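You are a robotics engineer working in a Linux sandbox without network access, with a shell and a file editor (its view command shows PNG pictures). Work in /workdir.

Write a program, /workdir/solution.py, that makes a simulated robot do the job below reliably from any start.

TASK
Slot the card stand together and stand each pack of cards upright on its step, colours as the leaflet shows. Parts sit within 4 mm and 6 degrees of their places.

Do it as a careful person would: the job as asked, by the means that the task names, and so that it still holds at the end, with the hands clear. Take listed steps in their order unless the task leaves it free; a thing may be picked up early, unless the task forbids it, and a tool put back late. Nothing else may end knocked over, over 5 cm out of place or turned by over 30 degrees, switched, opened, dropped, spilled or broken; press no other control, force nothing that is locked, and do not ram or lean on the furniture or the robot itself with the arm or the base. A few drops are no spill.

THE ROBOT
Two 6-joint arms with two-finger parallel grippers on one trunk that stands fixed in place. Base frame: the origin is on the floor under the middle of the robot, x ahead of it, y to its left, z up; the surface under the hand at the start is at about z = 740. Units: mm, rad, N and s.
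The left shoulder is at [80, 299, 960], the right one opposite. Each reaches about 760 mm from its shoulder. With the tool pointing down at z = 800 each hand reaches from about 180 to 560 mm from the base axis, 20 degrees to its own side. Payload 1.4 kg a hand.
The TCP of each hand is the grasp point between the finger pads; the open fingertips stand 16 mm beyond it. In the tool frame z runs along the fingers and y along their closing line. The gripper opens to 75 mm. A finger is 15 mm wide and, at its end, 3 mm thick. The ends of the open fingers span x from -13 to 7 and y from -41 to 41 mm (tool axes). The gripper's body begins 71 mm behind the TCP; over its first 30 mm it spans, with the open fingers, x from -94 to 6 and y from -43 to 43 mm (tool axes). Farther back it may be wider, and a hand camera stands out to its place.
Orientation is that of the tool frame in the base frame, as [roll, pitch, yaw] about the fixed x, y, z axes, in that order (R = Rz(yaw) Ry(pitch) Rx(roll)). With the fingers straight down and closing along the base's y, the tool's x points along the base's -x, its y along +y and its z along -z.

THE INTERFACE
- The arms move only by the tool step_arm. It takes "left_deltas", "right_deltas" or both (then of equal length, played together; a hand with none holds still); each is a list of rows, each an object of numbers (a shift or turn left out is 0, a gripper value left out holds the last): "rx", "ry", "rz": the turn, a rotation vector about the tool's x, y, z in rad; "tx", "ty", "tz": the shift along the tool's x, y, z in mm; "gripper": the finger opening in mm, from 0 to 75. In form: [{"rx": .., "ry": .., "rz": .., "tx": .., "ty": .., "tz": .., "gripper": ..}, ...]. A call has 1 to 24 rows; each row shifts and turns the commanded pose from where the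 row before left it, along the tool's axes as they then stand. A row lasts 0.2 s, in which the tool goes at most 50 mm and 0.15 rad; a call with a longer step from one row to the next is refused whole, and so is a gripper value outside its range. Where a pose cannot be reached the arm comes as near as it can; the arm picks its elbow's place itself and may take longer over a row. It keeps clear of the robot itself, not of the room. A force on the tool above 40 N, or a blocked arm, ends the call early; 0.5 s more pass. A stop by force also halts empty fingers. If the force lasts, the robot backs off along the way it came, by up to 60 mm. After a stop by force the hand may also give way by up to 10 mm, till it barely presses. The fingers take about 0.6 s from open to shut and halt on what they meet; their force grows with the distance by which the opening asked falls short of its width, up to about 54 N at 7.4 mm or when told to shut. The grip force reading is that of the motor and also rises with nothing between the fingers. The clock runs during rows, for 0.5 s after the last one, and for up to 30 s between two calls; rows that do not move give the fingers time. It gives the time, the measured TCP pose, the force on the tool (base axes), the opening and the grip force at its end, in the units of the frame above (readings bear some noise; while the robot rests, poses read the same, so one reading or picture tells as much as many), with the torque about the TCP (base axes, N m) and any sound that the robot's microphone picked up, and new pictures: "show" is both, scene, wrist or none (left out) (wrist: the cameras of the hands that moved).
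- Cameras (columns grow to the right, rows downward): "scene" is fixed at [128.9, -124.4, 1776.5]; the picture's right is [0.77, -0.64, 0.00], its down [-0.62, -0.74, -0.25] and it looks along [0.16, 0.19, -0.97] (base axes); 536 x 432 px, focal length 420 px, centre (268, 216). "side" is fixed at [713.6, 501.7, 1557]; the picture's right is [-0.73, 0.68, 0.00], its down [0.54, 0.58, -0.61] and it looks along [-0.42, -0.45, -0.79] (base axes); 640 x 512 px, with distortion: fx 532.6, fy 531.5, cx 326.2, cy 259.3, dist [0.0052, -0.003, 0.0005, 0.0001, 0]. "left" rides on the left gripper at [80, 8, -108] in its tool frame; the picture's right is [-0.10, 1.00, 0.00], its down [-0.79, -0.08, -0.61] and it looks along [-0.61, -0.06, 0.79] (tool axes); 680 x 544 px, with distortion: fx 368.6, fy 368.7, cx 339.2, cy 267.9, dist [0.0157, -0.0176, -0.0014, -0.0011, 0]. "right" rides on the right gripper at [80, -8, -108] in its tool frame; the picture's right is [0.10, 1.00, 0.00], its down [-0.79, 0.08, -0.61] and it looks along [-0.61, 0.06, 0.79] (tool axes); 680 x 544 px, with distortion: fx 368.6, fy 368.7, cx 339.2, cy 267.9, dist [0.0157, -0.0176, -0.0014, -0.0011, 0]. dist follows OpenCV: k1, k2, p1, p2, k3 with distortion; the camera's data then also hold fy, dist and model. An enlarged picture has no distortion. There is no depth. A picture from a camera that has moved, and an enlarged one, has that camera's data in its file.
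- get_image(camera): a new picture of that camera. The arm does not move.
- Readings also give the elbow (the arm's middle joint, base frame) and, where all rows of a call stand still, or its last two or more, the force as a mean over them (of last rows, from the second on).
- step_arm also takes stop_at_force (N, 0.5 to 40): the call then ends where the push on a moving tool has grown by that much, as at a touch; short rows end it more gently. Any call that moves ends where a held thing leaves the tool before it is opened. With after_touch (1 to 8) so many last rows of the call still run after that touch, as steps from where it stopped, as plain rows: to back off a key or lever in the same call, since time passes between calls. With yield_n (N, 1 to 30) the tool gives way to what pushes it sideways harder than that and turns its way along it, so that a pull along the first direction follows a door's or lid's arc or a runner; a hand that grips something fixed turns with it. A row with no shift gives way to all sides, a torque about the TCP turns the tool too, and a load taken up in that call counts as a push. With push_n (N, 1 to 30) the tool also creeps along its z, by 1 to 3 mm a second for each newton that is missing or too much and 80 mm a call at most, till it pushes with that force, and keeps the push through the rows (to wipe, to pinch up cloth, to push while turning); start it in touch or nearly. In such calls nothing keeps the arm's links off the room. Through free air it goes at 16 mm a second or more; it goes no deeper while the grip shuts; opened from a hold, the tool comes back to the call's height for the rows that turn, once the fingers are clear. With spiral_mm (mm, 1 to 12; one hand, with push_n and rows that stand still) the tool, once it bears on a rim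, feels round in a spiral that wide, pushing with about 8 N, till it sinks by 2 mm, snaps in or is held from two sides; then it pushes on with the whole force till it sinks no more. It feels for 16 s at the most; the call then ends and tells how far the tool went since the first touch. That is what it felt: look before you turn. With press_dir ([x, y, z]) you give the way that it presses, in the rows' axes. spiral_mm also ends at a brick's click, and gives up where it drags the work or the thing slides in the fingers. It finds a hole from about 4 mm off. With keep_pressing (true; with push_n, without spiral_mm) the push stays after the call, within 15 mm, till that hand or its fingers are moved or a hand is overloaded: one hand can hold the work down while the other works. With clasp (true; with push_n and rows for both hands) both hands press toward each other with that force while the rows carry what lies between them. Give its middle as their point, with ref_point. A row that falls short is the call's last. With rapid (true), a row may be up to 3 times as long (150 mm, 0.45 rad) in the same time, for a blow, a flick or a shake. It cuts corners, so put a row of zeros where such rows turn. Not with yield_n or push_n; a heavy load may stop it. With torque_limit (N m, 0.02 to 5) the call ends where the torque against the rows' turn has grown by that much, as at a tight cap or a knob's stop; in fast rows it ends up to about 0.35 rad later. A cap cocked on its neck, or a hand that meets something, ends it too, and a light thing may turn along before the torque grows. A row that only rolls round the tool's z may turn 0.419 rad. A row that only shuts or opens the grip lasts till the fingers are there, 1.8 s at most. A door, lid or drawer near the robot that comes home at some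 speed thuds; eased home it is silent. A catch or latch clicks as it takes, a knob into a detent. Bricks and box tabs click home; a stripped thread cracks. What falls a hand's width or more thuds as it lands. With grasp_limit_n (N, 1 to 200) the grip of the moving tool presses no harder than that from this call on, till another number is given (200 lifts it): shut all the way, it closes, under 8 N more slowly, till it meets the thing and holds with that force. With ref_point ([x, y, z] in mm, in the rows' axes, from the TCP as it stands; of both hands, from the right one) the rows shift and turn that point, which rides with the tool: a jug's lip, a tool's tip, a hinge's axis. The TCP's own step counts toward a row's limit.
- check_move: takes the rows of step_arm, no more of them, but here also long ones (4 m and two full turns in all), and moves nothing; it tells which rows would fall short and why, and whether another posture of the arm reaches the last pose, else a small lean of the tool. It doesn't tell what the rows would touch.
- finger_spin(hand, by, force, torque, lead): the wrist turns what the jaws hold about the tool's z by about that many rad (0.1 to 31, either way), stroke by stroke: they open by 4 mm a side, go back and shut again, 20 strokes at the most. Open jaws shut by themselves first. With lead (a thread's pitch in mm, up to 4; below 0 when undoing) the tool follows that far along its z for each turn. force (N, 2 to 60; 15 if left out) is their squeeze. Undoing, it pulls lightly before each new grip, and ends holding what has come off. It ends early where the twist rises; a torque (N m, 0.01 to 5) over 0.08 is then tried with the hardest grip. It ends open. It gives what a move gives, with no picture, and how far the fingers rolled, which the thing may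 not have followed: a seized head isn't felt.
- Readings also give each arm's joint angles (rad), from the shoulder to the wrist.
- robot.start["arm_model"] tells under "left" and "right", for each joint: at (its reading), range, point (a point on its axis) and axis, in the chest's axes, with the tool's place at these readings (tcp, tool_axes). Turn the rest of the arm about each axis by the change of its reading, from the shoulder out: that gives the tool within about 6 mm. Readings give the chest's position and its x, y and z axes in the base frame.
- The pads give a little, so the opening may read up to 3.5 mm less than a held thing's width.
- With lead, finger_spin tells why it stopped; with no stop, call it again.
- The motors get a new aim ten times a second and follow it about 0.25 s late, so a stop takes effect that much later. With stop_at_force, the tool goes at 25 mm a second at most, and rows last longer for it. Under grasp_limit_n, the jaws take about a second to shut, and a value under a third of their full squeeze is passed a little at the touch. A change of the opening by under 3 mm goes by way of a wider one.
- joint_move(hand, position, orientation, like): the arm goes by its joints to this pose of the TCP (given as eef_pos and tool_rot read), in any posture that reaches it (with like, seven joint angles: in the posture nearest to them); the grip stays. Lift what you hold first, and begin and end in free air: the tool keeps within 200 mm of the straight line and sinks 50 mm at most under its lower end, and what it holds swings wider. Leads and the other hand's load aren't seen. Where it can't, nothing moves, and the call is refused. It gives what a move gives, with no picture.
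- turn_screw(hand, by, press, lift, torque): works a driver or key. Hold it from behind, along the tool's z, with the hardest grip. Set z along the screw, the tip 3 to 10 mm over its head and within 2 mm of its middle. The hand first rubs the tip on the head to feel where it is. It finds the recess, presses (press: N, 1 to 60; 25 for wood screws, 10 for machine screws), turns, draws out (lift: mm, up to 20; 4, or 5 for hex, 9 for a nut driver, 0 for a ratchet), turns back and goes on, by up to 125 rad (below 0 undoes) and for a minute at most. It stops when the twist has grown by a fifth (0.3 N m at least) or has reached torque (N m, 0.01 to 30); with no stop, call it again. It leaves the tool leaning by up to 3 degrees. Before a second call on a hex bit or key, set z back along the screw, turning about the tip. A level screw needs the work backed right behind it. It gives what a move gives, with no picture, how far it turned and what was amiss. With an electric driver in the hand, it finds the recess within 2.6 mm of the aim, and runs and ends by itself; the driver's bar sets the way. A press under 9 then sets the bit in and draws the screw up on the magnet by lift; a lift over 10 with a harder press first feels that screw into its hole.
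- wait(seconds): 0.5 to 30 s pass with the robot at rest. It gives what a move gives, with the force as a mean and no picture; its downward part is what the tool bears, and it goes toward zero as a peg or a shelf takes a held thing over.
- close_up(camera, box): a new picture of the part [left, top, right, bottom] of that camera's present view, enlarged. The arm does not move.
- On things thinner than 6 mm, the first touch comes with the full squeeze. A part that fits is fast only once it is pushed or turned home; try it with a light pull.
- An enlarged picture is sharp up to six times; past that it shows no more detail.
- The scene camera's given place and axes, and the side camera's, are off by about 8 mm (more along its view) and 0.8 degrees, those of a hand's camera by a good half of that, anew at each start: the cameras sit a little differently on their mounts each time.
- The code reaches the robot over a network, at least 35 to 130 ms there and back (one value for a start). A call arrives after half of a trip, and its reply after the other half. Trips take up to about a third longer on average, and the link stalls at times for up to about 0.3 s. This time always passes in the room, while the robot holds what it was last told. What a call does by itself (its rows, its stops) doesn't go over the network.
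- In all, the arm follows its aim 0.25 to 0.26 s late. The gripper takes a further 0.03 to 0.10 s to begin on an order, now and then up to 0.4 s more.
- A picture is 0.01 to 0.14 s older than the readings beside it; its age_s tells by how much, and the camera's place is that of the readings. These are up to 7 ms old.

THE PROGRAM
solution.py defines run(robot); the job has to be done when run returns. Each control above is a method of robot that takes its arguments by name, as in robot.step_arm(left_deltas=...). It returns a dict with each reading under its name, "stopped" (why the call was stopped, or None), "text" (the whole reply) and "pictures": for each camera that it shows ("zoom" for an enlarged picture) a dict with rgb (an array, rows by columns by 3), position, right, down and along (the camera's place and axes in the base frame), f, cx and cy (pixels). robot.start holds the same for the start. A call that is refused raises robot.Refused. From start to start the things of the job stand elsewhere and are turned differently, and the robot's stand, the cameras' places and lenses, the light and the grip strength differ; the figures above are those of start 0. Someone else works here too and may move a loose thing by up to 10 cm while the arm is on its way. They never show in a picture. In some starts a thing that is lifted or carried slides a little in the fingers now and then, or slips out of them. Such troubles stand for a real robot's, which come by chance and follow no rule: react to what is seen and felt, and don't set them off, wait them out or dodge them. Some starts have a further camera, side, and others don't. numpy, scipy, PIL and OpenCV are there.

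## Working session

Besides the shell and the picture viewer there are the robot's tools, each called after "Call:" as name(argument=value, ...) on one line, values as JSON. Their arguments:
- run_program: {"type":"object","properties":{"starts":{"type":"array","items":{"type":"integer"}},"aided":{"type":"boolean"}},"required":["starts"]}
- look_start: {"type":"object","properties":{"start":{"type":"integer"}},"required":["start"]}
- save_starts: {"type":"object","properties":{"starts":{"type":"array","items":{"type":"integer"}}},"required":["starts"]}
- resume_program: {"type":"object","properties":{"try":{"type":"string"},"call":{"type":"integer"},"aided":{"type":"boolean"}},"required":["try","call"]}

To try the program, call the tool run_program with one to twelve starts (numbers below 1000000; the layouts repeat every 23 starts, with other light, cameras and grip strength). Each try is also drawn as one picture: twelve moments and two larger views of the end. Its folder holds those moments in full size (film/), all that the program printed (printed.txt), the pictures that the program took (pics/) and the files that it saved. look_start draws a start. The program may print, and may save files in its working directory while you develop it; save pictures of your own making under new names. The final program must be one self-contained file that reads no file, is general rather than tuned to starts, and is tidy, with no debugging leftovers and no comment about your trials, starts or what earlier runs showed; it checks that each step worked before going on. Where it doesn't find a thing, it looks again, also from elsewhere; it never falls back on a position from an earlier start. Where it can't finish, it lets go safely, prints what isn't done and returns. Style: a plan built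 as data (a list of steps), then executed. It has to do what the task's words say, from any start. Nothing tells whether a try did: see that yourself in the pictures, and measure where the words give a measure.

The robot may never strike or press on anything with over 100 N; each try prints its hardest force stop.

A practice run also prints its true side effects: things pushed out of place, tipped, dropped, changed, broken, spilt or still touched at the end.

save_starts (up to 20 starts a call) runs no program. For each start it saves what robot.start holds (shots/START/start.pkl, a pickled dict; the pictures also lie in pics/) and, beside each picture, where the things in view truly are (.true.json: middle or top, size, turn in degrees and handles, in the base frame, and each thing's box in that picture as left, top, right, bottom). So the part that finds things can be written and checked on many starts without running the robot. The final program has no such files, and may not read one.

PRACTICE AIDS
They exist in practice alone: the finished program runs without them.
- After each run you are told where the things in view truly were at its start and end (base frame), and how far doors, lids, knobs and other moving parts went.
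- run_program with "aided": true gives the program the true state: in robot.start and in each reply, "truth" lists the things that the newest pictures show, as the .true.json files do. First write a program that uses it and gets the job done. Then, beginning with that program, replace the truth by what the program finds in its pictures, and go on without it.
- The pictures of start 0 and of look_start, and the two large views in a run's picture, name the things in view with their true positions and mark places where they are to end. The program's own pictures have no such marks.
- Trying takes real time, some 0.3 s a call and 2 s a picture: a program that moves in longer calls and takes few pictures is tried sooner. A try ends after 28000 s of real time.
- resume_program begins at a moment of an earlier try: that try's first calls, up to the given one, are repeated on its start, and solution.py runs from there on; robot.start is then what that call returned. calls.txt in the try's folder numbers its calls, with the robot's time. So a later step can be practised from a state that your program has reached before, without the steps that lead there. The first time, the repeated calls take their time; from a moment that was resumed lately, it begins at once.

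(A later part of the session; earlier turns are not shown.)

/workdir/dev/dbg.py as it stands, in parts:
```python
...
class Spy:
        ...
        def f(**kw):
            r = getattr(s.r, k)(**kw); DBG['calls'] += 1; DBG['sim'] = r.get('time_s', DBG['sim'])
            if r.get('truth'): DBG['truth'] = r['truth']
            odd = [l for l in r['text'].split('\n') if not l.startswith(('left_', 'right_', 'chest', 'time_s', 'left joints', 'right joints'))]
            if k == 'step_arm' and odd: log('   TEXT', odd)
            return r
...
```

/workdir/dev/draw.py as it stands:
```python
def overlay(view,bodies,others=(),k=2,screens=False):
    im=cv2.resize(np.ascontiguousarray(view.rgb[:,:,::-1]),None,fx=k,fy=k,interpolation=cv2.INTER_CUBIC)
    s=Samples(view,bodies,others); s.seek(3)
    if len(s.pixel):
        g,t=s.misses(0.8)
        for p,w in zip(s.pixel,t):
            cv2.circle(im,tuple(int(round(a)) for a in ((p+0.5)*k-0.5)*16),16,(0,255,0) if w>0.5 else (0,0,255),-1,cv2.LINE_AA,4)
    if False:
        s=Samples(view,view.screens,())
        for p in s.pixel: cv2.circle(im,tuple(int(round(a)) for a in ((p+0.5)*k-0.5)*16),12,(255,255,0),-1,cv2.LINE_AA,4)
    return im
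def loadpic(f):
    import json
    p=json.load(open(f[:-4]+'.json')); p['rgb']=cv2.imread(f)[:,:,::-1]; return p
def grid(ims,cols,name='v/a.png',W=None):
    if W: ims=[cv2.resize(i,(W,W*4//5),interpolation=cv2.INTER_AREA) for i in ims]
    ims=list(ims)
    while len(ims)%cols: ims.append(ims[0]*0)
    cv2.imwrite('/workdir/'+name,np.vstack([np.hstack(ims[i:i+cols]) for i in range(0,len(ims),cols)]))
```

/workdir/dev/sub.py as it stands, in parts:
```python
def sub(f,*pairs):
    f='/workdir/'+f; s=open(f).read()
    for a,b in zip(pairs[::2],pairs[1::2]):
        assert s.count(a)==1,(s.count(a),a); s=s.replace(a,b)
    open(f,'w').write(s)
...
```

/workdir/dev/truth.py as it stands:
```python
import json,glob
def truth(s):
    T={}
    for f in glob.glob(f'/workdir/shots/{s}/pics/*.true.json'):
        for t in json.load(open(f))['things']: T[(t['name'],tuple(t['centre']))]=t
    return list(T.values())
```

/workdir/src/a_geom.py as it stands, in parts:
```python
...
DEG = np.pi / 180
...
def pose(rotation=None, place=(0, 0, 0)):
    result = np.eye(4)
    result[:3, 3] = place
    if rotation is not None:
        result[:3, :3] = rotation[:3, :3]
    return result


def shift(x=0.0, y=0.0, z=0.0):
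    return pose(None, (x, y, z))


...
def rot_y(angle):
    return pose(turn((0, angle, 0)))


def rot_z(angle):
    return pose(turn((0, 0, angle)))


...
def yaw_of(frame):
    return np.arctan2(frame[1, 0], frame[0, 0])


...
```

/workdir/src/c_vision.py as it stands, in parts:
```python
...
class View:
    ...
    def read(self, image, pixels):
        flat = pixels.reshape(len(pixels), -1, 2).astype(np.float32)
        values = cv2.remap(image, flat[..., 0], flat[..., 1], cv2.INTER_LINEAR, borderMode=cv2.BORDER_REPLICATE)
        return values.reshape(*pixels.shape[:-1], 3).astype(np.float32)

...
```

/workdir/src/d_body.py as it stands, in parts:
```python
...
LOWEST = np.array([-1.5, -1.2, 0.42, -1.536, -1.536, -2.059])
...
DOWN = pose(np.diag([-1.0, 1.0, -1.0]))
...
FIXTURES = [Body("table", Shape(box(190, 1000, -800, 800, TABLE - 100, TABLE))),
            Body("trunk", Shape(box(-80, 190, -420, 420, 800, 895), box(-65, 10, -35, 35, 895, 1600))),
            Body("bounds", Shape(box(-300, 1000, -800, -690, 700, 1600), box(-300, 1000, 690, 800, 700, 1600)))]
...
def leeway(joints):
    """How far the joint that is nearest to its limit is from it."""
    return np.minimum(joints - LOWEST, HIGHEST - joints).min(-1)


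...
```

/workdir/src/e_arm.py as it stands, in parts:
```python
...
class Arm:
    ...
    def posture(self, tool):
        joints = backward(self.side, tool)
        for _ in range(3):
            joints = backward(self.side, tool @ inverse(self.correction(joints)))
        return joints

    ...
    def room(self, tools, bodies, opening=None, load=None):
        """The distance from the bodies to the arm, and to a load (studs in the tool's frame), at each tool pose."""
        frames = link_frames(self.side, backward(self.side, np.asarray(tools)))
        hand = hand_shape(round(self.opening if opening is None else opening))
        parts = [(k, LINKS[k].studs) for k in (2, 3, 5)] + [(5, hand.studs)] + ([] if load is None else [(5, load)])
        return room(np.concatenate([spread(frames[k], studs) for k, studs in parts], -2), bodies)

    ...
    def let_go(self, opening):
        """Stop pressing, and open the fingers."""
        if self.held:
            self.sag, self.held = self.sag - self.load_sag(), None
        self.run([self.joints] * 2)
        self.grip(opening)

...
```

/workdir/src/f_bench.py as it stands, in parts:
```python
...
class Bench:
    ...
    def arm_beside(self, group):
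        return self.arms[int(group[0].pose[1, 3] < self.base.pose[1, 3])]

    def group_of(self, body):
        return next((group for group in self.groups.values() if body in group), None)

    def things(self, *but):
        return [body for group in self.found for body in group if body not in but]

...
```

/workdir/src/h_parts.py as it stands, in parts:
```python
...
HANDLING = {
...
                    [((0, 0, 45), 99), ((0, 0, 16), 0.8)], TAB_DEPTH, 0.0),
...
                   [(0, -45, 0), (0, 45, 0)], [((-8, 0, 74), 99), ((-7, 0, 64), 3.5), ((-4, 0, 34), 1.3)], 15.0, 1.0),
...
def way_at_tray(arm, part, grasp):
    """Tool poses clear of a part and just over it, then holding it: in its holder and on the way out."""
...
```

```bash
cd /workdir && cat src/g_base.py src/h_parts.py src/i_plan.py; cat dev/fake.py dev/dbg.py dev/build.py
```

```text
# ---------------------------------------------------------------- setting out the base

def between(start, end, mm, degrees):
    """Level poses from one to another, in steps of at most so many mm and degrees; poses as (x, y, yaw)."""
    count = int(max(np.hypot(*(end - start)[:2]) / mm, abs(end[2] - start[2]) / (degrees * DEG))) + 1
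    return np.linspace(start, end, count + 1)[1:]


def base_pose(spot):
    return shift(spot[0], spot[1], TABLE + BASE_TOP) @ rot_z(spot[2])


def base_spots(bench):
    """Places where the base has room to turn, and the one where both hands reach it best."""
    trays = [bench.groups[name][0] for name in ("slat tray", "pack tray")]
    middle = np.mean([tray.pose[:2, 3] for tray in trays], 0)
    rows = [grid_places(x, middle[1] + np.arange(-90, 91, 3.0)) for x in (max(middle[0] - 80, 360), middle[0])]
    hubs = [row[room(row[:, None] + (0, 0, TABLE + 10), trays, 200.0).argmax()] for row in rows]
    rooms = room(spread(np.array(list(map(base_pose, rows[0]))), BASE.studs), bench.things(bench.base))
    return hubs, rows[0][np.argmin(np.abs(rows[0][:, 1] + 15) - 10 * np.minimum(rooms, 35))]


def plan_base_move(bench, hubs, goal):
    """The arm and grasp that bring the base nearest to its goal in one go, and the base's way."""
    start = np.r_[bench.base.pose[:2, 3], yaw_of(bench.base.pose)]
    holds = [(37, 20, 0), (37, 5, 1), (37, 35, 1), (-46, 12, 6)]
    options = []
    for hub, yaw in product(hubs, (start[2], start[2] - 2 * np.pi * np.sign(start[2]))):
        stops = [np.r_[start[:2], yaw], *([np.r_[hub[:2], yaw], hub] if abs(yaw) > 15 * DEG else []), goal]
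        way = np.concatenate([stops[:1]] + [between(a, b, 15, 7) for a, b in zip(stops, stops[1:])])
        frames = np.array(list(map(base_pose, way)))
        left = np.hypot(*(way - goal)[:, :2].T) / 15 + np.abs(way[:, 2]) / (7 * DEG)
        left += 8 * (left > 0.5) + 0.1 * np.arange(len(way))
        for arm, side, flip, (x, tilt, cost) in product(bench.arms, (-1, 1), (0, np.pi), holds):
            grasp = shift(x, 67.7 * side, -8.5) @ rot_z(flip) @ DOWN @ rot_y(-tilt * DEG) @ shift(z=-16)
            slack = np.minimum.accumulate(leeway(backward(arm.side, np.r_[[frames[0] @ shift(z=70)], frames] @ grasp)))[1:]
            costs = (left + cost + 6 * np.maximum(0.4 - slack, 0))[slack > 0.14]
            if len(costs) > 2:
                options.append((costs, arm, grasp, frames))
    best = (np.inf,)
    for costs, arm, grasp, frames in sorted(options, key=lambda option: option[0].min()):
        if costs.min() < best[0]:
            rooms = arm.room(frames[:len(costs)] @ grasp, FIXTURES[1:] + bench.things(bench.base), 42)
            rooms = np.minimum.accumulate(rooms)
            costs = (costs + np.maximum(40 - rooms, 0) / 6)[rooms > 15]
            if len(costs) > 2 and costs[-1] < best[0]:
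                best = (costs[-1], arm, grasp, frames[:len(costs)])
    if len(best) == 1:
        raise Trouble("no hand can take hold of the base")
    log('  base plan', best[0], best[2][:3, 3], 'from', start / (1, 1, DEG), 'goal', goal)  #D
    return best[1:]


def take_base(bench, arm, grasp):
    """Pinch the base's margin, with one fingertip in a long slot."""
    base = bench.base
    bench.park(bench.other(arm))
    arm.travel(base.pose @ shift(z=60) @ grasp, bench.obstacles(arm), 42)
    bench.locate(arm, bench.stand)
    for _ in range(8):
        arm.settle(base.pose @ shift(z=15) @ grasp)
        bench.locate(arm, bench.stand)
        miss = twist(inverse(base.pose @ shift(z=15) @ grasp) @ arm.tool())
        log('  base aim', miss / SIX)  #D
        if abs(miss[1] - 16 * miss[3]) < 0.9 and np.linalg.norm(miss[:3]) < 4 and np.linalg.norm(miss[3:]) < 2 * DEG:
            arm.glide(base.pose @ shift(z=-2) @ grasp, 1.0)
            bench.locate(arm, bench.stand)
            log('  base dip', twist(inverse(base.pose) @ arm.tool() @ inverse(grasp)) / SIX)  #D
            if (arm.tool() @ inverse(grasp))[2, 3] < base.pose[2, 3] + 4:
                arm.grip(0)
                log('  base grip', arm.opening)  #D
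                if 31 < arm.opening < 39:
                    return arm.take(base)
                arm.grip(42)
    raise Trouble("the fingers did not get hold of the base")


def set_out_base(bench):
    """Lay the base between the trays with its front to the robot, where both hands can work on it."""
    base = bench.base
    for _ in range(6):
        hubs, goal = base_spots(bench)
        if np.hypot(*(base.pose[:2, 3] - goal[:2])) < 18 and abs(yaw_of(base.pose)) < 7 * DEG:
            return
        arm, grasp, way = plan_base_move(bench, hubs, goal)
        take_base(bench, arm, grasp)
        log('  load sag', arm.load_sag() * 1000)  #D
        arm.settle(shift(z=12) @ arm.tool(), within=4.0, tries=2)
        arm.run([arm.posture(frame @ shift(z=12) @ inverse(arm.hold)) for frame in way[1:]])
        arm.settle(way[-1] @ shift(z=8) @ inverse(arm.hold), within=4.0, tries=2)
        arm.glide(way[-1] @ shift(z=-8) @ inverse(arm.hold), 1.0)
        arm.let_go(42)
        base.pose = base_pose(np.r_[base.pose[:2, 3], yaw_of(base.pose)])
        arm.glide(shift(z=55) @ arm.tool())
        bench.locate(arm, bench.stand, slid=4.0)
        log('  base now', base.pose[:3, 3], yaw_of(base.pose) / DEG, 'wanted', way[-1][:3, 3], yaw_of(way[-1]) / DEG)  #D
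    raise Trouble("the base does not lie where the hands can work on it")


# ---------------------------------------------------------------- fetching a part and putting it in

# How each kind of part is handled. Spots are where the TCP may lie on it, and yaws turn the fingers across it.
# The way in lists offsets from its seat, each with the sideways miss that is allowed there; it begins to
# enter its slots at the height "mouth", and "bias" keeps it against what guides it there.
Handling = namedtuple("Handling", "spots yaws away opening lift feet way_in mouth bias")
HANDLING = {
    CHEEK: Handling([(16, 0, 80), (26, 0, 102), (42, 0, 125)], (0, np.pi), (-50, 0, 55), 44, 50, [(-46, 0, -12), (46, 0, -12)],
                    [((0, 0, 45), 99), ((0, 0, 16), 0.8)], TAB_DEPTH, 0.0),
    SLAT: Handling([(0, y, 74) for y in (0, -20, 20, -35, 35)], (-np.pi / 2, np.pi / 2), (0, 0, 50), 32, 105,
                   [(0, -45, 0), (0, 45, 0)], [((-8, 0, 74), 99), ((-7, 0, 64), 3.5), ((-4, 0, 34), 1.3)], 15.0, 1.0),
    PACK: Handling([(0, y, 81) for y in (0, -15, 15, -30, 30)], (-np.pi / 2, np.pi / 2), (0, 0, 50), 40, 110,
                   [(0, -60, 0), (0, 60, 0)], [((-6, 0, 80), 99), ((-4, 0, 70), 2.5), ((-2, 0, 37), 2.0)], 30.0, 2.5),
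}
MOST_LEAN = 8


def cheek_seat(bench, side):
    return bench.base.pose @ shift(0, CHEEK_APART * side, 0)


def notch_seat(bench, step):
    """The frame between a pair of notches, as the two cheeks truly stand."""
    right, left = sorted((carry(inverse(bench.base.pose) @ body.pose, notch(step))
                          for body in bench.stand if body.shape is CHEEK), key=lambda point: point[1])
    return bench.base.pose @ shift(*(left + right) / 2) @ rot_z(-(left - right)[0] / (2 * CHEEK_APART))


def slat_seat(bench, step):
    return notch_seat(bench, step) @ shift(z=-NOTCH_DEPTH)


def pack_seat(bench, step):
    return notch_seat(bench, step) @ shift(STEP_RUN / 2, 0, STEP_RISE + NOTCH_DEPTH)


def within_reach(arm, frame, grasp, pivot=0.0, most=25):
    """The tool pose for a grasp, leaned toward the robot about a height on the part as far as the arm is too short."""
    for lean in np.arange(0, most + 0.1, 0.5):
        tool = frame @ shift(z=pivot) @ rot_y(-lean * DEG) @ shift(z=-pivot) @ grasp
        if arm.posture(tool)[2] > LOWEST[2] + 0.03:
            break
    return tool


def way_at_tray(arm, part, grasp):
    """Tool poses clear of a part and just over it, then holding it: in its holder and on the way out."""
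    handling, upright = HANDLING[part.shape], shift(*part.pose[:3, 3]) @ rot_z(yaw_of(part.pose))
    poses = [within_reach(arm, part.pose @ shift(*np.multiply(handling.away, share)), grasp, grasp[2, 3] - 16)
             for share in (1.0, 0.6)]
    poses.append(within_reach(arm, upright, grasp, most=MOST_LEAN))
    return poses + [within_reach(arm, upright @ shift(z=height), grasp) for height in (14, 32, handling.lift)]


def choose_grasp(bench, arm, part, seat):
    """The handiest grasp with which the arm can both draw the part from its tray and put it into its seat."""
    handling = HANDLING[part.shape]
    options = list(product(enumerate(handling.spots), handling.yaws, range(-10, 66, 5)))
    grasps = np.array([shift(*spot) @ rot_z(yaw) @ DOWN @ rot_y(-tilt * DEG) for (_, spot), yaw, tilt in options])
    costs = np.array([0.5 * index + abs(tilt - 15) / 12 for (index, _), _, tilt in options])
    way_in = np.array([seat] + [seat @ shift(*offset) for offset, _ in handling.way_in])
    play = leeway(backward(arm.side, way_in[:, None] @ grasps)).min(0)
    obstacles, best = FIXTURES + bench.things(part), (np.inf, None)
    for index in np.argsort(costs + 99 * (play < -0.2))[:np.sum(play >= -0.2)]:
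        grasp, cost = grasps[index], costs[index]
        if cost > best[0]:
            break
        slack = min(leeway(arm.posture(frame @ grasp)) for frame in way_in[:2])
        if slack < 0.05:
            continue
        way_out = way_at_tray(arm, part, grasp)
        leans = [np.linalg.norm(turn_vector(inverse(part.pose @ grasp) @ tool)) / DEG for tool in way_out]
        free = min(arm.room([*way_out, *(way_in @ grasp)], obstacles, handling.opening).min(), 12)
        body = np.concatenate([hand_shape(0, False).studs, LINKS[5].studs])
        if min(leeway(arm.posture(tool)) for tool in way_out) > 0 and free > 1.5 and room(carry(part.pose @ grasp, body), [part]) > 14:
            cost += 12 * max(0.3 - slack, 0) + (12 - free) / 8 + 0.4 * leans[2] + 0.1 * max(leans)
            best = min(best, (cost, grasp, index, slack, free), key=lambda entry: entry[0])
    if best[1] is None:
        raise Trouble(f"the {arm.name} hand has no grasp for the {part.name}")
    log('  grasp', options[best[2]], 'slack', best[3], 'free', best[4])  #D
    return best[1]


def fetch(bench, arm, part, grasp):
    """Draw a part up out of its tray."""
    handling, tray = HANDLING[part.shape], bench.group_of(part)
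    arm.travel(way_at_tray(arm, part, grasp)[0], bench.obstacles(arm), handling.opening)
    bench.locate(arm, tray, part)
    arm.settle(way_at_tray(arm, part, grasp)[1], within=4.0, tries=2)
    bench.locate(arm, tray, part)
    clear, _, astride, *way_out = way_at_tray(arm, part, grasp)
    arm.settle(astride, within=3.0, tries=2)
    arm.grip(0)
    log('  gripped', arm.opening, 'q', arm.joints)  #D
    thickness = min(part.shape.high - part.shape.low)
    if not thickness - 3.5 < arm.opening < thickness + 2:
        arm.let_go(handling.opening)
        arm.glide(clear)
        raise Trouble(f"the fingers missed the {part.name}")
    part.pose = astride @ inverse(grasp)
    tray.remove(part)
    arm.take(part)
    for tool, stride in zip(way_out, (2.0, 2.5, 5.0)):
        arm.glide(tool, stride)
        log('  lift', (arm.tool() - tool)[:3, 3], arm.force)  #D


def watch(bench, arm, part, seat, mm=1.5, degrees=0.7):
    """Tell from the other hand's camera how a part stands to its seat. Gives its feet's offsets from their places."""
    helper = bench.other(arm)
    bodies = [body for body in bench.stand if body is not part]
    marks = bench.base.studs() if part.shape is CHEEK else carry(seat() @ shift(z=-25), part.shape.studs)
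    low = part.shape.studs[part.shape.studs[:, 2] < 95]
    view = helper.look(np.r_[carry(part.pose, low), marks], 8 + 2 * mm)
    held = Play([part], arm.tool() if arm.held else part.pose, mm, degrees)
    tight = [rattle(body, 0.5) for body in bodies[1:]] + [Play([view], seat(), 0.3, 0.1)]
    if match([view], bodies + [part], [on_table(bodies, 1.5, 0.7), held], tight, arm.bodies(), [bodies, [part]]) < FAIR_MATCH:
        raise Trouble(f"the {part.name} or the stand is not seen where it should be")
    helper.saw_itself(view, tight[-1].doubt)
    if arm.held:
        log('   hold moved', twist(inverse(arm.tool() @ arm.hold) @ part.pose) / SIX, 'doubt', held.doubt / SIX, 'base', bench.base.pose[:2, 3], round(yaw_of(bench.base.pose) / DEG, 2))  #D
        arm.take(part)
    feet = np.array(HANDLING[part.shape].feet)
    log('  watch', twist(inverse(seat()) @ part.pose) / SIX, 'F', arm.force)  #D
    return carry(inverse(seat()) @ part.pose, feet) - feet


def post_helper(bench, arm, part, seat, grasp):
    """Put the other hand where its camera sees the part go in, from the front."""
    helper = bench.other(arm)
    frames = [seat, seat @ shift(*HANDLING[part.shape].way_in[0][0])]
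    points = np.concatenate([carry(frame, part.shape.studs[part.shape.studs[:, 2] < 95]) for frame in frames])
    avoid = [body for frame in frames for body in arm.bodies(frame @ grasp) + [Body("part", part.shape, frame)]]
    bearing = yaw_of(seat) + np.pi - helper.side * 38 * DEG
    helper.travel(bench.viewpoint(helper, points, bearing, 32 * DEG, 340, avoid), bench.obstacles(helper), 75)
    bench.locate(helper, bench.stand)


def insert(bench, arm, part, seat):
    """Steer a held part into its seat by eye, and press it home."""
    handling = HANDLING[part.shape]

    def at(*offset):
        return seat() @ shift(*offset) @ inverse(arm.hold)

    def steer(offset, allowed):
        for _ in range(5):
            arm.settle(at(*offset), within=max(1.6 * allowed, 2.0), tries=3)
            miss = watch(bench, arm, part, seat) - offset
            if np.abs(miss[:, :2]).max() < allowed and np.abs(miss[:, 2]).max() < 3:
                return

    arm.travel(at(*handling.way_in[0][0]), bench.obstacles(arm))
    watch(bench, arm, part, seat, 6.0, 2.0)
    for offset, allowed in handling.way_in[1:-1]:
        steer(offset, allowed)
    for _ in range(10):
        steer(*handling.way_in[-1])
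        for depth in (handling.mouth - 10, -6, -14, -22):
            arm.glide(at(handling.bias * (depth > 0), 0, depth), 1.0)
            heights = watch(bench, arm, part, seat, 2.0, 1.0)[:, 2]
            if heights.max() < 1.0:
                return
            if heights.max() > handling.mouth - 3:
                break
    raise Trouble(f"the {part.name} does not go in")


def install(bench, part, find_seat, index):
    """Fetch a part, put it into its seat, let go and see that it stays there."""
    seat = partial(find_seat, bench, index)
    arm = bench.arm_beside(bench.group_of(part))
    grasp = choose_grasp(bench, arm, part, seat())
    fetch(bench, arm, part, grasp)
    post_helper(bench, arm, part, seat(), grasp)
    insert(bench, arm, part, seat)
    arm.let_go(HANDLING[part.shape].opening - 8)
    bench.stand.append(part)
    arm.glide(part.pose @ shift(*HANDLING[part.shape].away) @ inverse(arm.hold), 3.0)
    watch(bench, arm, part, seat)
    miss = twist(inverse(seat()) @ part.pose)
    if np.linalg.norm(miss[:3]) > 3.5 or np.linalg.norm(miss[3:]) > 5 * DEG:
        raise Trouble(f"the {part.name} does not sit in its place")


# ---------------------------------------------------------------- the plan

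Step = namedtuple("Step", "words action arguments")


def get_bearings(bench):
    """Find the things, and teach each arm where its camera and its tool truly are."""
    bench.survey()
    for name in ("slat tray", "pack tray"):
        arm = bench.arm_beside(bench.groups[name])
        bench.fit_mount(arm)
        bench.overviews.append(bench.look_over(arm, bench.groups[name]))
        bench.look_over(arm, bench.stand)
        bench.park(arm)


def make_plan(bench):
    """The leaflet's steps in their order: the base, the cheeks, the name slat, the plain slats, the packs."""
    trays = [bench.groups["pack tray"], bench.groups["slat tray"]]
    packs, slats = (tray[2:] for tray in trays)
    teal = min(slats, key=lambda slat: bench.colour_of(slat)[0])
    tints = np.array([bench.colour_of(pack) for pack in packs])
    likeness = unit(bench.stripes - bench.stripes.mean(0)) @ unit(tints - tints.mean(0)).T
    plan = [Step("set out the base", set_out_base, ())]
    for tray in trays:
        arm = bench.arm_beside(tray)
        plan.append(Step(f"slot in the {arm.name} cheek", install, (tray[1], cheek_seat, arm.side)))
    for step, slat in enumerate([teal] + [slat for slat in slats if slat is not teal]):
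        plan.append(Step(f"slot in slat {step + 1} from the front", install, (slat, slat_seat, step)))
    for step, index in zip(*linear_sum_assignment(-likeness)):
        plan.append(Step(f"stand its pack on step {step + 1}", install, (packs[index], pack_seat, step)))
    return plan


def run(robot):
    bench = Bench(robot)
    get_bearings(bench)
    for step in make_plan(bench):
        log('STEP', step.words)  #D
        step.action(bench, *step.arguments)
    for arm in bench.arms:
        bench.park(arm)
# kinematic dry run of planning on all layouts, no vision
exec(open('dev/lib.py').read())
SIX=np.array([1,1,1,DEG,DEG,DEG]); OUT=[]
def log(*a): OUT.append(' '.join(map(str,a)))
class Fake:
    def __init__(s,n):
        s.start=start(n); s.st=dict(s.start); s.T={h:forward(sd,backward(sd,tool(s.start,h))) for h,sd in(('left',1),('right',-1))}; s.rows=0
    def step_arm(s,**kw):
        for h in s.T:
            for r in kw.get(h+'_deltas',[]):
                s.T[h]=s.T[h]@untwist(np.array([r[k] for k in("tx", "ty", "tz", "rx", "ry", "rz")])); s.rows+=1
                if 'gripper' in r: s.st[h+'_grip_width']=r['gripper'] or s.thick
            s.st[h+'_eef_pos']=s.T[h][:3,3]; s.st[h+'_tool_rot']=Rotation.from_matrix(s.T[h][:3,:3]).as_euler('xyz')
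        return dict(s.st,stopped=None,text='')
Bench.locate=lambda *a,**k:None
def watch(bench,arm,part,seat,*a,**k):
    if arm.held and (inverse(seat())@part.pose)[2,3]<0: arm.glide(seat()@inverse(arm.hold))
    feet=np.array(HANDLING[part.shape].feet); return carry(inverse(seat())@part.pose,feet)-feet
import traceback
for n in map(int,sys.argv[1:]) if sys.argv[1:] else range(23):
    R=Fake(n); B=Bench(R); B.groups=true_groups(n); B.stand=B.groups['stand']; B.base=B.stand[0]; OUT.clear(); t0=time.time()
    for a in B.arms: B.park(a)
    B.found=list(B.groups.values())
    B.stripes=np.eye(5)[[2,4,0,1,3]]; B.colour_of=lambda p:np.eye(5)[B.groups['pack tray'].index(p)-2] if p.shape is PACK else [B.groups['slat tray'].index(p)]
    try:
        for st in make_plan(B):
            log('STEP',st.words); R.thick=36 if not st.arguments else min(st.arguments[0].shape.high-st.arguments[0].shape.low)
            st.action(B,*st.arguments)
        for a in B.arms: B.park(a)
    except Trouble as e: print('  FAIL',st.words,e,traceback.format_exc().splitlines()[-6:-3])
    g=[eval(l.split('grasp ')[1].split(' slack')[0]) for l in OUT if l.startswith('  grasp')]
    print(n,'%ds'%(time.time()-t0),'rows',R.rows,'basemoves',sum('base grip' in l for l in OUT),' '.join('%d/%d'%(a[0][0],a[2]) for a in g),'free',' '.join('%d'%float(l.split()[-1]) for l in OUT if l.startswith('  grasp')),'maxchecks',max(int(l.split('checks ')[1].split()[0]) for l in OUT if 'checks' in l),flush=True)
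    open('v/fake.txt','w').write('\n'.join(OUT))


# ---- debugging aids
import pickle, time, os, traceback
np.set_printoptions(precision=2, suppress=True, linewidth=220)
SIX = np.array([1, 1, 1, DEG, DEG, DEG])
DBG = dict(n=0, calls=0, t0=time.time(), sim=0, truth=None)
def log(*a):
    with open('log.txt', 'a') as f: print('[%d %ds %ds]' % (DBG['calls'], DBG['sim'], time.time() - DBG['t0']), *a, file=f)
def shot(views, bodies, others, *a):
    for v in views:
        DBG['n'] += 1
        os.makedirs('ov', exist_ok=True)
        cv2.imwrite('ov/%03d.jpg' % DBG['n'], overlay(v, bodies, others, k=1.5))
    log('   shot', DBG['n'], *a)
class Spy:
    def __init__(s, r): s.r = r; s.start = r.start; s.Refused = r.Refused
    def __getattr__(s, k):
        if k.startswith('__') or k == 'r': raise AttributeError(k)
        def f(**kw):
            r = getattr(s.r, k)(**kw); DBG['calls'] += 1; DBG['sim'] = r.get('time_s', DBG['sim'])
            if r.get('truth'): DBG['truth'] = r['truth']
            odd = [l for l in r['text'].split('\n') if not l.startswith(('left_', 'right_', 'chest', 'time_s', 'left joints', 'right joints'))]
            if k == 'step_arm' and odd: log('   TEXT', odd)
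            return r
        return f
    def __getstate__(s): return {}
# build.py [final | extra files...]
import sys,glob,re
src=''.join(open(f).read() for f in sorted(glob.glob('/workdir/src/*.py')))
if sys.argv[1:]==['final']:
    src=''.join(l for l in src.splitlines(True) if not l.rstrip().endswith('#D'))
else:
    src+=open('/workdir/dev/draw.py').read()+open('/workdir/dev/dbg.py').read()+''.join(open(f).read() for f in sys.argv[1:])
    src+='''
_run = run
def run(robot):
    try: _run(Spy(robot))
    except Exception: log(traceback.format_exc()); raise
'''
compile(src,'solution.py','exec')
open('/workdir/solution.py','w').write(src); print(len(src.splitlines()),'lines')
```

```bash
cd /workdir && cat dev/sub.py dev/lib.py && python3 - <<'E'
exec(open('dev/sub.py').read())
sub('src/h_parts.py',
"""        free = min(arm.room([*way_out, *(way_in @ grasp)], obstacles, handling.opening).min(), 12)
""","""        free = min(*arm.room(way_out, obstacles, handling.opening), *arm.room(way_in @ grasp, obstacles, loosened(part)), 12)
""",
"""def cheek_seat(bench, side):""","""def thickness(part):
    return min(part.shape.high - part.shape.low)


def loosened(part):
    \"\"\"The opening that just frees a part between its neighbours in the stand.\"\"\"
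    return thickness(part) + 10


def cheek_seat(bench, side):""",
"""    thickness = min(part.shape.high - part.shape.low)
    if not thickness - 3.5 < arm.opening < thickness + 2:
""","""    if not -3.5 < arm.opening - thickness(part) < 2:
""",
"arm.let_go(HANDLING[part.shape].opening - 8)","arm.let_go(loosened(part))",
"(0, y, 74)","(0, y, 76)","(0, y, 81)","(0, y, 84)")
sub('dev/fake.py',"traceback.format_exc().splitlines()[-6:-3])","[l.split(' in ')[-1] for l in traceback.format_exc().splitlines() if ', in ' in l][1:])")
E
(OMP_NUM_THREADS=1 python3 dev/fake.py 0 1 2 3 4 5 6 7 8 9 10 11 > v/f1.txt & OMP_NUM_THREADS=1 python3 dev/fake.py 12 13 14 15 16 17 18 19 20 21 22 > v/f2.txt; wait; cat v/f1.txt v/f2.txt | cut -c1-220)
```

```text
def sub(f,*pairs):
    f='/workdir/'+f; s=open(f).read()
    for a,b in zip(pairs[::2],pairs[1::2]):
        assert s.count(a)==1,(s.count(a),a); s=s.replace(a,b)
    open(f,'w').write(s)
def cut(f,a,b,new):
    f='/workdir/'+f; s=open(f).read(); i=s.index(a); j=s.index(b,i) if b else len(s)
    open(f,'w').write(s[:i]+new+s[j:])
import glob,pickle,sys,time
for f in sorted(glob.glob('/workdir/src/*.py'))+['/workdir/dev/draw.py','/workdir/dev/truth.py']: exec(compile(open(f).read(),f,'exec'))
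np.set_printoptions(precision=2,suppress=True,linewidth=170)
def start(s): return pickle.load(open(f'/workdir/shots/{s}/start.pkl','rb'))
def tool(d,h): return pose(Rotation.from_euler('xyz',d[h+'_tool_rot']).as_matrix(),d[h+'_eef_pos'])
def wire(v,bodies,k=1,im=None,col=(0,255,255)):
    if im is None: im=cv2.resize(np.ascontiguousarray(v.rgb[:,:,::-1]),None,fx=k,fy=k,interpolation=cv2.INTER_CUBIC)
    for b in bodies:
        for p in b.shape.prisms:
            for e in p.edges():
                P=carry(b.pose,e[:2])
                if carry(inverse(v.pose),P)[:,2].min()<5: continue
                a,c=((v.project(P)+.5)*k-.5)*16
                cv2.line(im,tuple(int(x) for x in a),tuple(int(x) for x in c),col,1,cv2.LINE_AA,4)
    return im
def true_groups(s):
    G=kit()
    for k,n in(('slat tray','slat tray'),('pack tray','card pack tray'),('stand','card stand base')):
        t=[t for t in truth(s) if t['name']==n][0]
        for b in G[k]: b.pose=shift(*t['centre'][:2])@rot_z((t['yaw']+90)*DEG)@b.pose
    m=(G['slat tray'][0].pose+G['pack tray'][0].pose)[:2,3]/2
    G['leaflet'][0].pose=shift(m[0]+190,m[1])@G['leaflet'][0].pose
    return G
0 11s rows 3732 basemoves 2 0/15 0/15 0/15 0/15 0/15 0/20 0/30 1/40 0/20 0/25 0/30 0/40 0/45 free 12 12 12 6 6 6 6 6 10 5 4 5 5 maxchecks 91
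  FAIL slot in slat 5 from the front the left hand has no grasp for the slat ['install', 'choose_grasp']
1 6s rows 1880 basemoves 2 0/15 0/15 0/15 0/15 0/20 0/30 free 12 12 12 6 6 6 maxchecks 69
  FAIL slot in slat 6 from the front the left hand has no grasp for the slat ['install', 'choose_grasp']
2 6s rows 2110 basemoves 2 0/15 0/15 0/15 0/15 0/15 0/20 0/30 free 12 12 12 6 6 6 6 maxchecks 91
  FAIL stand its pack on step 5 the right hand has no grasp for the pack ['install', 'choose_grasp']
3 17s rows 3230 basemoves 1 0/15 0/15 0/15 0/15 0/25 0/30 0/45 0/50 0/20 0/30 0/40 0/45 free 12 12 12 6 6 6 6 7 10 5 5 5 maxchecks 101
4 13s rows 3510 basemoves 1 0/15 0/15 0/15 0/15 0/20 0/30 0/40 0/50 0/20 0/30 0/35 0/45 4/55 free 12 12 12 6 6 6 6 7 10 5 5 5 6 maxchecks 144
  FAIL slot in slat 6 from the front the left hand has no grasp for the slat ['install', 'choose_grasp']
5 12s rows 1927 basemoves 1 0/15 0/15 1/-5 1/0 1/10 1/15 0/15 free 12 12 7 6 6 6 6 maxchecks 68
  FAIL slot in slat 6 from the front the left hand has no grasp for the slat ['install', 'choose_grasp']
6 6s rows 1906 basemoves 1 0/15 0/15 0/15 0/15 0/15 0/25 0/30 free 12 12 12 6 6 6 6 maxchecks 80
  FAIL stand its pack on step 2 the right hand has no grasp for the pack ['install', 'choose_grasp']
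7 9s rows 2403 basemoves 1 0/15 0/15 0/15 0/15 0/25 0/30 0/40 0/45 0/15 free 12 12 12 6 6 6 6 6 10 maxchecks 82
  FAIL slot in slat 5 from the front the left hand has no grasp for the slat ['install', 'choose_grasp']
8 5s rows 1672 basemoves 1 0/15 0/15 0/15 0/15 0/20 0/30 free 12 12 12 6 6 6 maxchecks 74
  FAIL slot in slat 5 from the front the left hand has no grasp for the slat ['install', 'choose_grasp']
9 5s rows 1649 basemoves 1 0/15 0/15 0/15 0/15 0/20 0/30 free 12 12 12 6 6 6 maxchecks 68
  FAIL stand its pack on step 5 the right hand has no grasp for the pack ['install', 'choose_grasp']
10 19s rows 3390 basemoves 2 0/15 0/15 0/15 0/20 0/30 0/40 0/50 0/60 0/15 0/25 0/40 0/40 free 12 12 12 6 6 6 7 7 10 4 5 5 maxchecks 99
11 9s rows 3462 basemoves 1 0/15 0/15 0/15 0/15 0/15 0/20 0/30 0/40 0/15 0/20 0/30 0/40 0/45 free 12 12 12 6 6 6 6 6 10 4 5 5 5 maxchecks 117
  FAIL stand its pack on step 2 the right hand has no grasp for the pack ['install', 'choose_grasp']
12 10s rows 2400 basemoves 1 0/15 0/15 0/15 0/15 0/15 0/25 0/35 3/45 0/15 free 12 12 12 6 6 6 6 6 10 maxchecks 83
  FAIL stand its pack on step 4 the right hand has no grasp for the pack ['install', 'choose_grasp']
13 17s rows 2904 basemoves 1 0/15 0/15 0/15 0/20 0/25 0/35 0/45 0/55 0/15 0/15 0/30 free 12 12 12 6 6 6 6 7 10 5 5 maxchecks 114
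  FAIL slot in slat 6 from the front the left hand has no grasp for the slat ['install', 'choose_grasp']
14 6s rows 1895 basemoves 1 0/15 0/15 0/15 0/15 0/15 0/20 0/30 free 12 12 12 6 6 6 6 maxchecks 67
  FAIL stand its pack on step 5 the right hand has no grasp for the pack ['install', 'choose_grasp']
15 15s rows 3176 basemoves 1 0/15 0/15 0/15 0/20 0/25 0/35 0/40 0/50 0/15 0/25 0/35 0/40 free 12 12 12 6 6 6 6 7 10 5 5 5 maxchecks 133
  FAIL slot in slat 6 from the front the left hand has no grasp for the slat ['install', 'choose_grasp']
16 8s rows 2114 basemoves 2 0/15 0/15 0/15 0/15 0/15 0/25 1/25 free 12 12 12 6 6 6 6 maxchecks 68
  FAIL slot in slat 5 from the front the left hand has no grasp for the slat ['install', 'choose_grasp']
17 5s rows 1654 basemoves 1 0/15 0/15 0/15 0/15 0/25 0/30 free 12 12 12 6 6 6 maxchecks 59
  FAIL stand its pack on step 2 the right hand has no grasp for the pack ['install', 'choose_grasp']
18 8s rows 2660 basemoves 2 0/15 0/15 0/15 0/15 0/15 0/25 0/30 0/40 0/15 free 12 12 12 6 6 6 6 6 10 maxchecks 181
  FAIL slot in slat 5 from the front the left hand has no grasp for the slat ['install', 'choose_grasp']
19 5s rows 1662 basemoves 1 0/15 0/15 0/15 0/15 0/20 0/30 free 12 12 12 6 6 6 maxchecks 55
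20 12s rows 3708 basemoves 2 0/15 0/15 0/15 0/15 0/15 0/25 0/30 1/40 0/15 4/45 0/30 0/40 0/45 free 12 12 12 6 6 6 6 6 10 5 5 5 5 maxchecks 129
21 11s rows 3728 basemoves 2 0/15 0/15 0/15 0/15 0/15 0/20 0/30 0/35 0/20 0/25 0/30 0/40 0/45 free 12 12 12 6 6 6 6 6 10 5 4 5 5 maxchecks 86
  FAIL slot in slat 6 from the front the left hand has no grasp for the slat ['install', 'choose_grasp']
22 6s rows 1905 basemoves 1 0/15 0/15 0/15 0/15 0/15 0/25 0/30 free 12 12 12 6 6 6 6 maxchecks 61
```

```bash
cd /workdir && cat >> dev/lib.py <<'E'
def explain(bench,arm,part,seat):
    h=HANDLING[part.shape]; obstacles=FIXTURES+bench.things(part)
    print('part',part.pose[:3,3],round(yaw_of(part.pose)/DEG),'seat',seat[:3,3])
    way_in=np.array([seat]+[seat@shift(*o) for o,_ in h.way_in])
    for yaw in h.yaws:
      for tilt in range(0,66,10):
        g=shift(*h.spots[0])@rot_z(yaw)@DOWN@rot_y(-tilt*DEG)
        q=[arm.posture(f@g) for f in way_in[:2]]; q=min(q,key=leeway)
        if leeway(q)<-0.3: continue
        wo=way_at_tray(arm,part,g); qo=min([arm.posture(t) for t in wo],key=leeway)
        fr=arm.room(wo,obstacles,h.opening); k=fr.argmin(); who=min(obstacles,key=lambda b:arm.room(wo[k],[b],h.opening)).name
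        print(round(yaw,1),tilt,'seat %.2f'%leeway(q),q,'tray %.2f'%leeway(qo),qo,'free',fr.round(),who,arm.room(way_in@g,obstacles,loosened(part)).round())
E
python3 - <<'E'
exec(open('/workdir/dev/sub.py').read())
sub('dev/fake.py',"    g=[eval(","    if len(sys.argv)==2 and st.arguments and B.group_of(st.arguments[0]) not in (None,B.stand): p,f,i=st.arguments; explain(B,B.arm_beside(B.group_of(p)),p,f(B,i))\n    g=[eval(")
E
for n in 1 2 7 3; do OMP_NUM_THREADS=1 python3 dev/fake.py $n | cut -c1-200; done
```

```text
  FAIL slot in slat 5 from the front the left hand has no grasp for the slat ['install', 'choose_grasp']
part [560.  274.8 748. ] 0 seat [458.    2.5 863.5]
-1.6 10 seat -0.25 [-0.67  1.01  0.24  1.79  0.14  0.89] tray -0.06 [-0.08  1.04  0.45  1.59  0.17  1.49] free [33. 22. 13. 16. 22. 60.] slat [ 0. 53. 46. 24.]
-1.6 20 seat -0.18 [-0.63  0.98  0.24  1.71  0.28  0.91] tray -0.05 [-0.02  1.02  0.49  1.59  0.35  1.55] free [32. 22. 13. 15. 22. 60.] slat [ 7. 60. 57. 34.]
-1.6 30 seat 0.03 [-0.57  0.85  0.48  1.5   0.43  0.93] tray -0.08 [0.04 1.04 0.47 1.61 0.52 1.62] free [33. 22. 13. 14. 22. 60.] slat [ 7. 60. 60. 35.]
-1.6 40 seat 0.34 [-0.52  0.64  0.91  1.2   0.59  0.93] tray -0.10 [0.1  1.05 0.48 1.63 0.7  1.7 ] free [33. 22. 13. 14. 22. 60.] slat [ 7. 60. 60. 36.]
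-1.6 50 seat 0.58 [-0.47  0.52  1.17  0.96  0.75  0.9 ] tray -0.14 [0.15 1.09 0.49 1.68 0.87 1.81] free [34. 22. 10. 13. 23. 60.] slat [ 7. 60. 60. 37.]
-1.6 60 seat 0.62 [-0.42  0.51  1.57  0.45  0.91  0.85] tray -0.23 [0.2  1.13 0.48 1.76 1.03 1.97] free [36. 23.  7. 15. 26. 60.] slat [ 8. 60. 60. 39.]
1 6s rows 1888 basemoves 2 0/15 0/15 0/15 0/15 0/20 0/30 free 12 12 12 6 6 6 maxchecks 78
  FAIL slot in slat 6 from the front the left hand has no grasp for the slat ['install', 'choose_grasp']
part [544.  282.8 748. ] 0 seat [429.5  25.  889.5]
-1.6 20 seat -0.25 [-0.62  0.9   0.24  1.79  0.28  0.92] tray -0.08 [-0.    1.    0.52  1.62  0.35  1.57] free [60. 60. 43. 57. 60. 60.] slat tray [ 7. 60. 60. 35.]
-1.6 30 seat 0.08 [-0.57  0.63  0.75  1.45  0.44  0.94] tray -0.11 [0.06 1.02 0.5  1.65 0.52 1.64] free [60. 60. 43. 57. 60. 60.] slat tray [ 7. 60. 60. 35.]
-1.6 40 seat 0.31 [-0.51  0.49  1.04  1.23  0.6   0.94] tray -0.15 [0.12 1.04 0.5  1.68 0.69 1.72] free [60. 60. 44. 58. 60. 60.] slat tray [ 7. 60. 60. 36.]
-1.6 50 seat 0.52 [-0.45  0.38  1.26  1.01  0.76  0.92] tray -0.20 [0.17 1.08 0.51 1.73 0.86 1.83] free [60. 60. 39. 51. 60. 60.] slat tray [ 7. 60. 60. 37.]
-1.6 60 seat 0.61 [-0.39  0.36  1.68  0.51  0.93  0.88] tray -0.28 [0.22 1.12 0.51 1.82 1.02 2.  ] free [60. 43. 19. 29. 45. 60.] slat tray [ 8. 60. 60. 39.]
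2 6s rows 2108 basemoves 2 0/15 0/15 0/15 0/15 0/15 0/20 0/30 free 12 12 12 6 6 6 6 maxchecks 72
  FAIL stand its pack on step 2 the right hand has no grasp for the pack ['install', 'choose_grasp']
part [ 550.76 -348.98  748.  ] -3 seat [349.  -94.5 839.5]
-1.6 0 seat -0.03 [ 0.52  0.21  1.5   1.43 -0.    2.09] tray -0.05 [-0.19  0.98  0.52  1.58 -0.01  1.43] free [34. 21. 15. 19. 22. 60.] pack [ 4. 60. 52. 30.]
-1.6 10 seat -0.11 [0.59 0.3  1.36 1.57 0.14 2.17] tray -0.06 [-0.13  0.98  0.5   1.6   0.17  1.49] free [33. 21. 15. 18. 22. 60.] pack [ 3. 59. 52. 30.]
-1.6 20 seat -0.21 [0.66 0.42 1.21 1.73 0.27 2.26] tray -0.06 [-0.07  0.97  0.52  1.6   0.35  1.55] free [33. 21. 15. 18. 21. 60.] pack [ 3. 59. 51. 29.]
1.6 0 seat 0.03 [ 0.72  0.42  1.21  1.5  -0.   -0.85] tray -0.08 [-0.01  1.    0.48  1.62  0.   -1.53] free [36. 24. 15. 19. 25. 60.] pack [ 6. 57. 49. 28.]
1.6 10 seat 0.17 [ 0.66  0.31  1.35  1.37 -0.14 -0.9 ] tray -0.08 [-0.07  0.98  0.5   1.62 -0.18 -1.59] free [36. 24. 15. 18. 25. 60.] pack [ 5. 57. 49. 27.]
1.6 20 seat 0.29 [ 0.59  0.21  1.48  1.25 -0.29 -0.95] tray -0.10 [-0.13  0.99  0.49  1.64 -0.35 -1.66] free [35. 24. 15. 18. 25. 60.] pack [ 5. 56. 49. 27.]
1.6 30 seat 0.41 [ 0.52  0.13  1.61  1.13 -0.45 -0.99] tray -0.12 [-0.2   0.99  0.51  1.65 -0.53 -1.74] free [35. 24. 13. 17. 25. 60.] pack [ 5. 57. 49. 27.]
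1.6 40 seat 0.53 [ 0.44  0.06  1.73  1.01 -0.62 -1.02] tray -0.18 [-0.25  1.04  0.47  1.72 -0.7  -1.83] free [36. 24. 11. 17. 25. 60.] pack [ 6. 57. 49. 28.]
1.6 50 seat 0.65 [ 0.36  0.01  1.85  0.89 -0.8  -1.04] tray -0.25 [-0.31  1.07  0.48  1.78 -0.86 -1.97] free [36. 24.  8. 15. 23. 60.] pack [ 6. 58. 50. 29.]
1.6 60 seat 0.55 [ 0.28  0.09  2.18  0.42 -0.98 -1.05] tray -0.34 [-0.36  1.1   0.5   1.88 -1.02 -2.18] free [36. 22.  2.  9. 19. 60.] pack [ 8. 59. 51. 30.]
7 8s rows 2412 basemoves 1 0/15 0/15 0/15 0/15 0/25 0/30 0/40 0/45 0/15 free 12 12 12 6 6 6 6 6 10 maxchecks 57
  FAIL stand its pack on step 5 the right hand has no grasp for the pack ['install', 'choose_grasp']
part [ 560.36 -237.47  748.  ] 4 seat [469.  -15.  917.5]
1.6 20 seat -0.28 [ 0.59  0.89  0.24  1.81 -0.29 -0.95] tray -0.05 [ 0.09  1.    0.47  1.59 -0.35 -1.54] free [60. 60. 47. 60. 60. 60.] pack tray [ 0. 43. 37. 16.]
1.6 30 seat -0.20 [ 0.54  0.87  0.24  1.74 -0.44 -0.97] tray -0.08 [ 0.03  1.01  0.47  1.61 -0.53 -1.61] free [60. 60. 47. 60. 60. 60.] pack tray [ 5. 56. 50. 29.]
1.6 40 seat -0.18 [ 0.48  0.87  0.24  1.66 -0.61 -0.97] tray -0.09 [-0.02  1.03  0.49  1.63 -0.7  -1.69] free [60. 60. 48. 60. 60. 60.] pack tray [ 5. 60. 60. 41.]
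1.6 50 seat 0.12 [ 0.43  0.72  0.54  1.41 -0.77 -0.95] tray -0.13 [-0.08  1.05  0.5   1.67 -0.87 -1.8 ] free [60. 60. 44. 57. 60. 60.] pack tray [ 6. 60. 60. 42.]
1.6 60 seat 0.47 [ 0.38  0.53  0.96  1.07 -0.93 -0.89] tray -0.21 [-0.13  1.09  0.51  1.75 -1.04 -1.96] free [60. 46. 18. 31. 49. 60.] pack tray [ 8. 60. 60. 43.]
3 15s rows 3233 basemoves 1 0/15 0/15 0/15 0/15 0/25 0/30 0/45 0/50 0/20 0/30 0/40 0/45 free 12 12 12 6 6 6 6 7 10 5 5 5 maxchecks 76
```

```bash
cd /workdir && python3 - <<'E'
exec(open('dev/sub.py').read())
sub('src/h_parts.py',"if arm.posture(tool)[2] > LOWEST[2] + 0.03:","if leeway(arm.posture(tool)) > 0.04:")
E
cat > dev/all.sh <<'E'
(OMP_NUM_THREADS=1 python3 dev/fake.py 0 1 2 3 4 5 6 7 8 9 10 11 > v/f1.txt & OMP_NUM_THREADS=1 python3 dev/fake.py 12 13 14 15 16 17 18 19 20 21 22 > v/f2.txt; wait; cat v/f1.txt v/f2.txt | cut -c1-220)
E
bash dev/all.sh
```

```text
0 10s rows 3730 basemoves 2 0/15 0/15 0/15 0/15 0/15 0/20 0/30 0/40 0/20 0/25 0/30 0/40 0/45 free 12 12 12 6 6 6 6 6 10 5 4 5 5 maxchecks 91
1 22s rows 3757 basemoves 2 0/15 0/15 0/15 0/15 0/20 0/30 0/40 1/50 0/20 0/30 0/40 0/45 0/55 free 12 12 12 6 6 6 6 7 10 3 5 5 6 maxchecks 102
2 11s rows 3686 basemoves 2 0/15 0/15 0/15 0/15 0/15 0/20 0/30 0/40 0/15 0/25 0/30 0/40 0/50 free 12 12 12 6 6 6 6 6 10 5 4 5 6 maxchecks 88
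3 17s rows 3547 basemoves 1 0/15 0/15 0/15 0/15 0/25 0/30 0/40 0/50 0/20 0/30 0/40 0/45 0/55 free 12 12 12 6 6 6 6 7 10 5 5 5 6 maxchecks 168
4 11s rows 3518 basemoves 1 0/15 0/15 0/15 0/15 0/20 0/30 0/40 0/50 0/20 0/30 0/35 0/45 0/55 free 12 12 12 6 6 6 6 7 10 5 5 5 6 maxchecks 92
  FAIL slot in slat 6 from the front the left hand has no grasp for the slat ['install', 'choose_grasp']
5 66s rows 1928 basemoves 1 0/15 0/15 1/-10 3/0 3/10 3/15 3/20 free 12 12 7 5 6 6 6 maxchecks 78
6 9s rows 3469 basemoves 1 0/15 0/15 0/15 0/15 0/15 0/25 0/30 0/40 0/15 0/20 0/30 0/40 0/45 free 12 12 12 6 6 6 6 6 10 4 5 5 5 maxchecks 66
7 14s rows 3519 basemoves 1 0/15 0/15 0/15 0/15 0/25 0/30 0/40 0/45 0/15 0/20 0/30 0/45 0/45 free 12 12 12 6 6 6 6 6 10 4 5 5 5 maxchecks 99
8 15s rows 3512 basemoves 1 0/15 0/15 0/15 0/15 0/20 0/30 0/40 1/50 0/20 0/30 0/35 0/45 0/55 free 12 12 12 6 6 6 6 7 10 5 5 5 6 maxchecks 141
9 15s rows 3503 basemoves 1 0/15 0/15 0/15 0/15 0/20 0/30 0/40 1/50 0/20 0/30 0/35 0/45 0/55 free 12 12 12 6 6 6 6 7 10 5 5 5 6 maxchecks 104
10 24s rows 3694 basemoves 2 0/15 0/15 0/15 0/20 0/30 0/40 0/50 0/55 0/15 0/25 0/40 0/45 4/55 free 12 12 12 6 6 6 7 7 10 4 5 5 6 maxchecks 66
11 10s rows 3460 basemoves 1 0/15 0/15 0/15 0/15 0/15 0/20 0/30 0/40 0/15 0/20 0/30 0/40 0/45 free 12 12 12 6 6 6 6 6 10 4 5 5 5 maxchecks 75
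12 12s rows 3485 basemoves 1 0/15 0/15 0/15 0/15 0/15 0/25 0/35 0/40 0/15 0/25 0/30 0/40 0/50 free 12 12 12 6 6 6 6 6 10 5 5 5 6 maxchecks 83
  FAIL stand its pack on step 5 the right hand has no grasp for the pack ['install', 'choose_grasp']
13 31s rows 3158 basemoves 1 0/15 0/15 0/15 0/20 0/25 0/35 0/45 0/55 0/15 0/15 0/30 2/35 free 12 12 12 6 6 6 6 7 10 5 5 5 maxchecks 77
14 11s rows 3483 basemoves 1 0/15 0/15 0/15 0/15 0/15 0/20 0/30 0/40 0/15 0/25 0/30 0/40 0/45 free 12 12 12 6 6 6 6 6 10 5 5 5 5 maxchecks 123
15 18s rows 3482 basemoves 1 0/15 0/15 0/15 0/20 0/25 0/35 0/40 0/55 0/15 0/25 0/35 0/45 2/50 free 12 12 12 6 6 6 6 7 10 5 5 5 6 maxchecks 79
16 13s rows 3700 basemoves 2 0/15 0/15 0/15 0/15 0/15 0/25 0/30 1/40 0/15 0/25 0/30 0/40 0/50 free 12 12 12 6 6 6 6 6 10 5 5 5 6 maxchecks 79
17 15s rows 3549 basemoves 1 0/15 0/15 0/15 0/15 0/25 0/30 0/40 0/50 0/20 0/30 0/40 0/45 0/55 free 12 12 12 6 6 6 6 7 10 5 5 5 6 maxchecks 120
18 10s rows 3722 basemoves 2 0/15 0/15 0/15 0/15 0/15 0/25 0/30 0/40 0/15 0/20 0/30 0/40 0/50 free 12 12 12 6 6 6 6 6 10 4 5 5 6 maxchecks 150
  FAIL stand its pack on step 5 the right hand has no grasp for the pack ['install', 'choose_grasp']
19 23s rows 3245 basemoves 1 0/15 0/15 0/15 0/15 0/20 0/30 0/40 1/50 0/20 0/30 0/40 0/45 free 12 12 12 6 6 6 6 7 10 5 5 5 maxchecks 105
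20 10s rows 3691 basemoves 2 0/15 0/15 0/15 0/15 0/15 0/25 0/30 0/40 0/15 0/20 0/30 0/40 0/45 free 12 12 12 6 6 6 6 6 10 4 5 5 5 maxchecks 87
21 10s rows 3741 basemoves 2 0/15 0/15 0/15 0/15 0/15 0/20 0/30 0/40 0/20 0/25 0/30 0/40 0/45 free 12 12 12 6 6 6 6 6 10 5 4 5 5 maxchecks 100
22 11s rows 3499 basemoves 1 0/15 0/15 0/15 0/15 0/15 0/25 0/30 0/40 0/15 0/20 0/30 0/40 0/45 free 12 12 12 6 6 6 6 6 10 4 5 5 5 maxchecks 155
```

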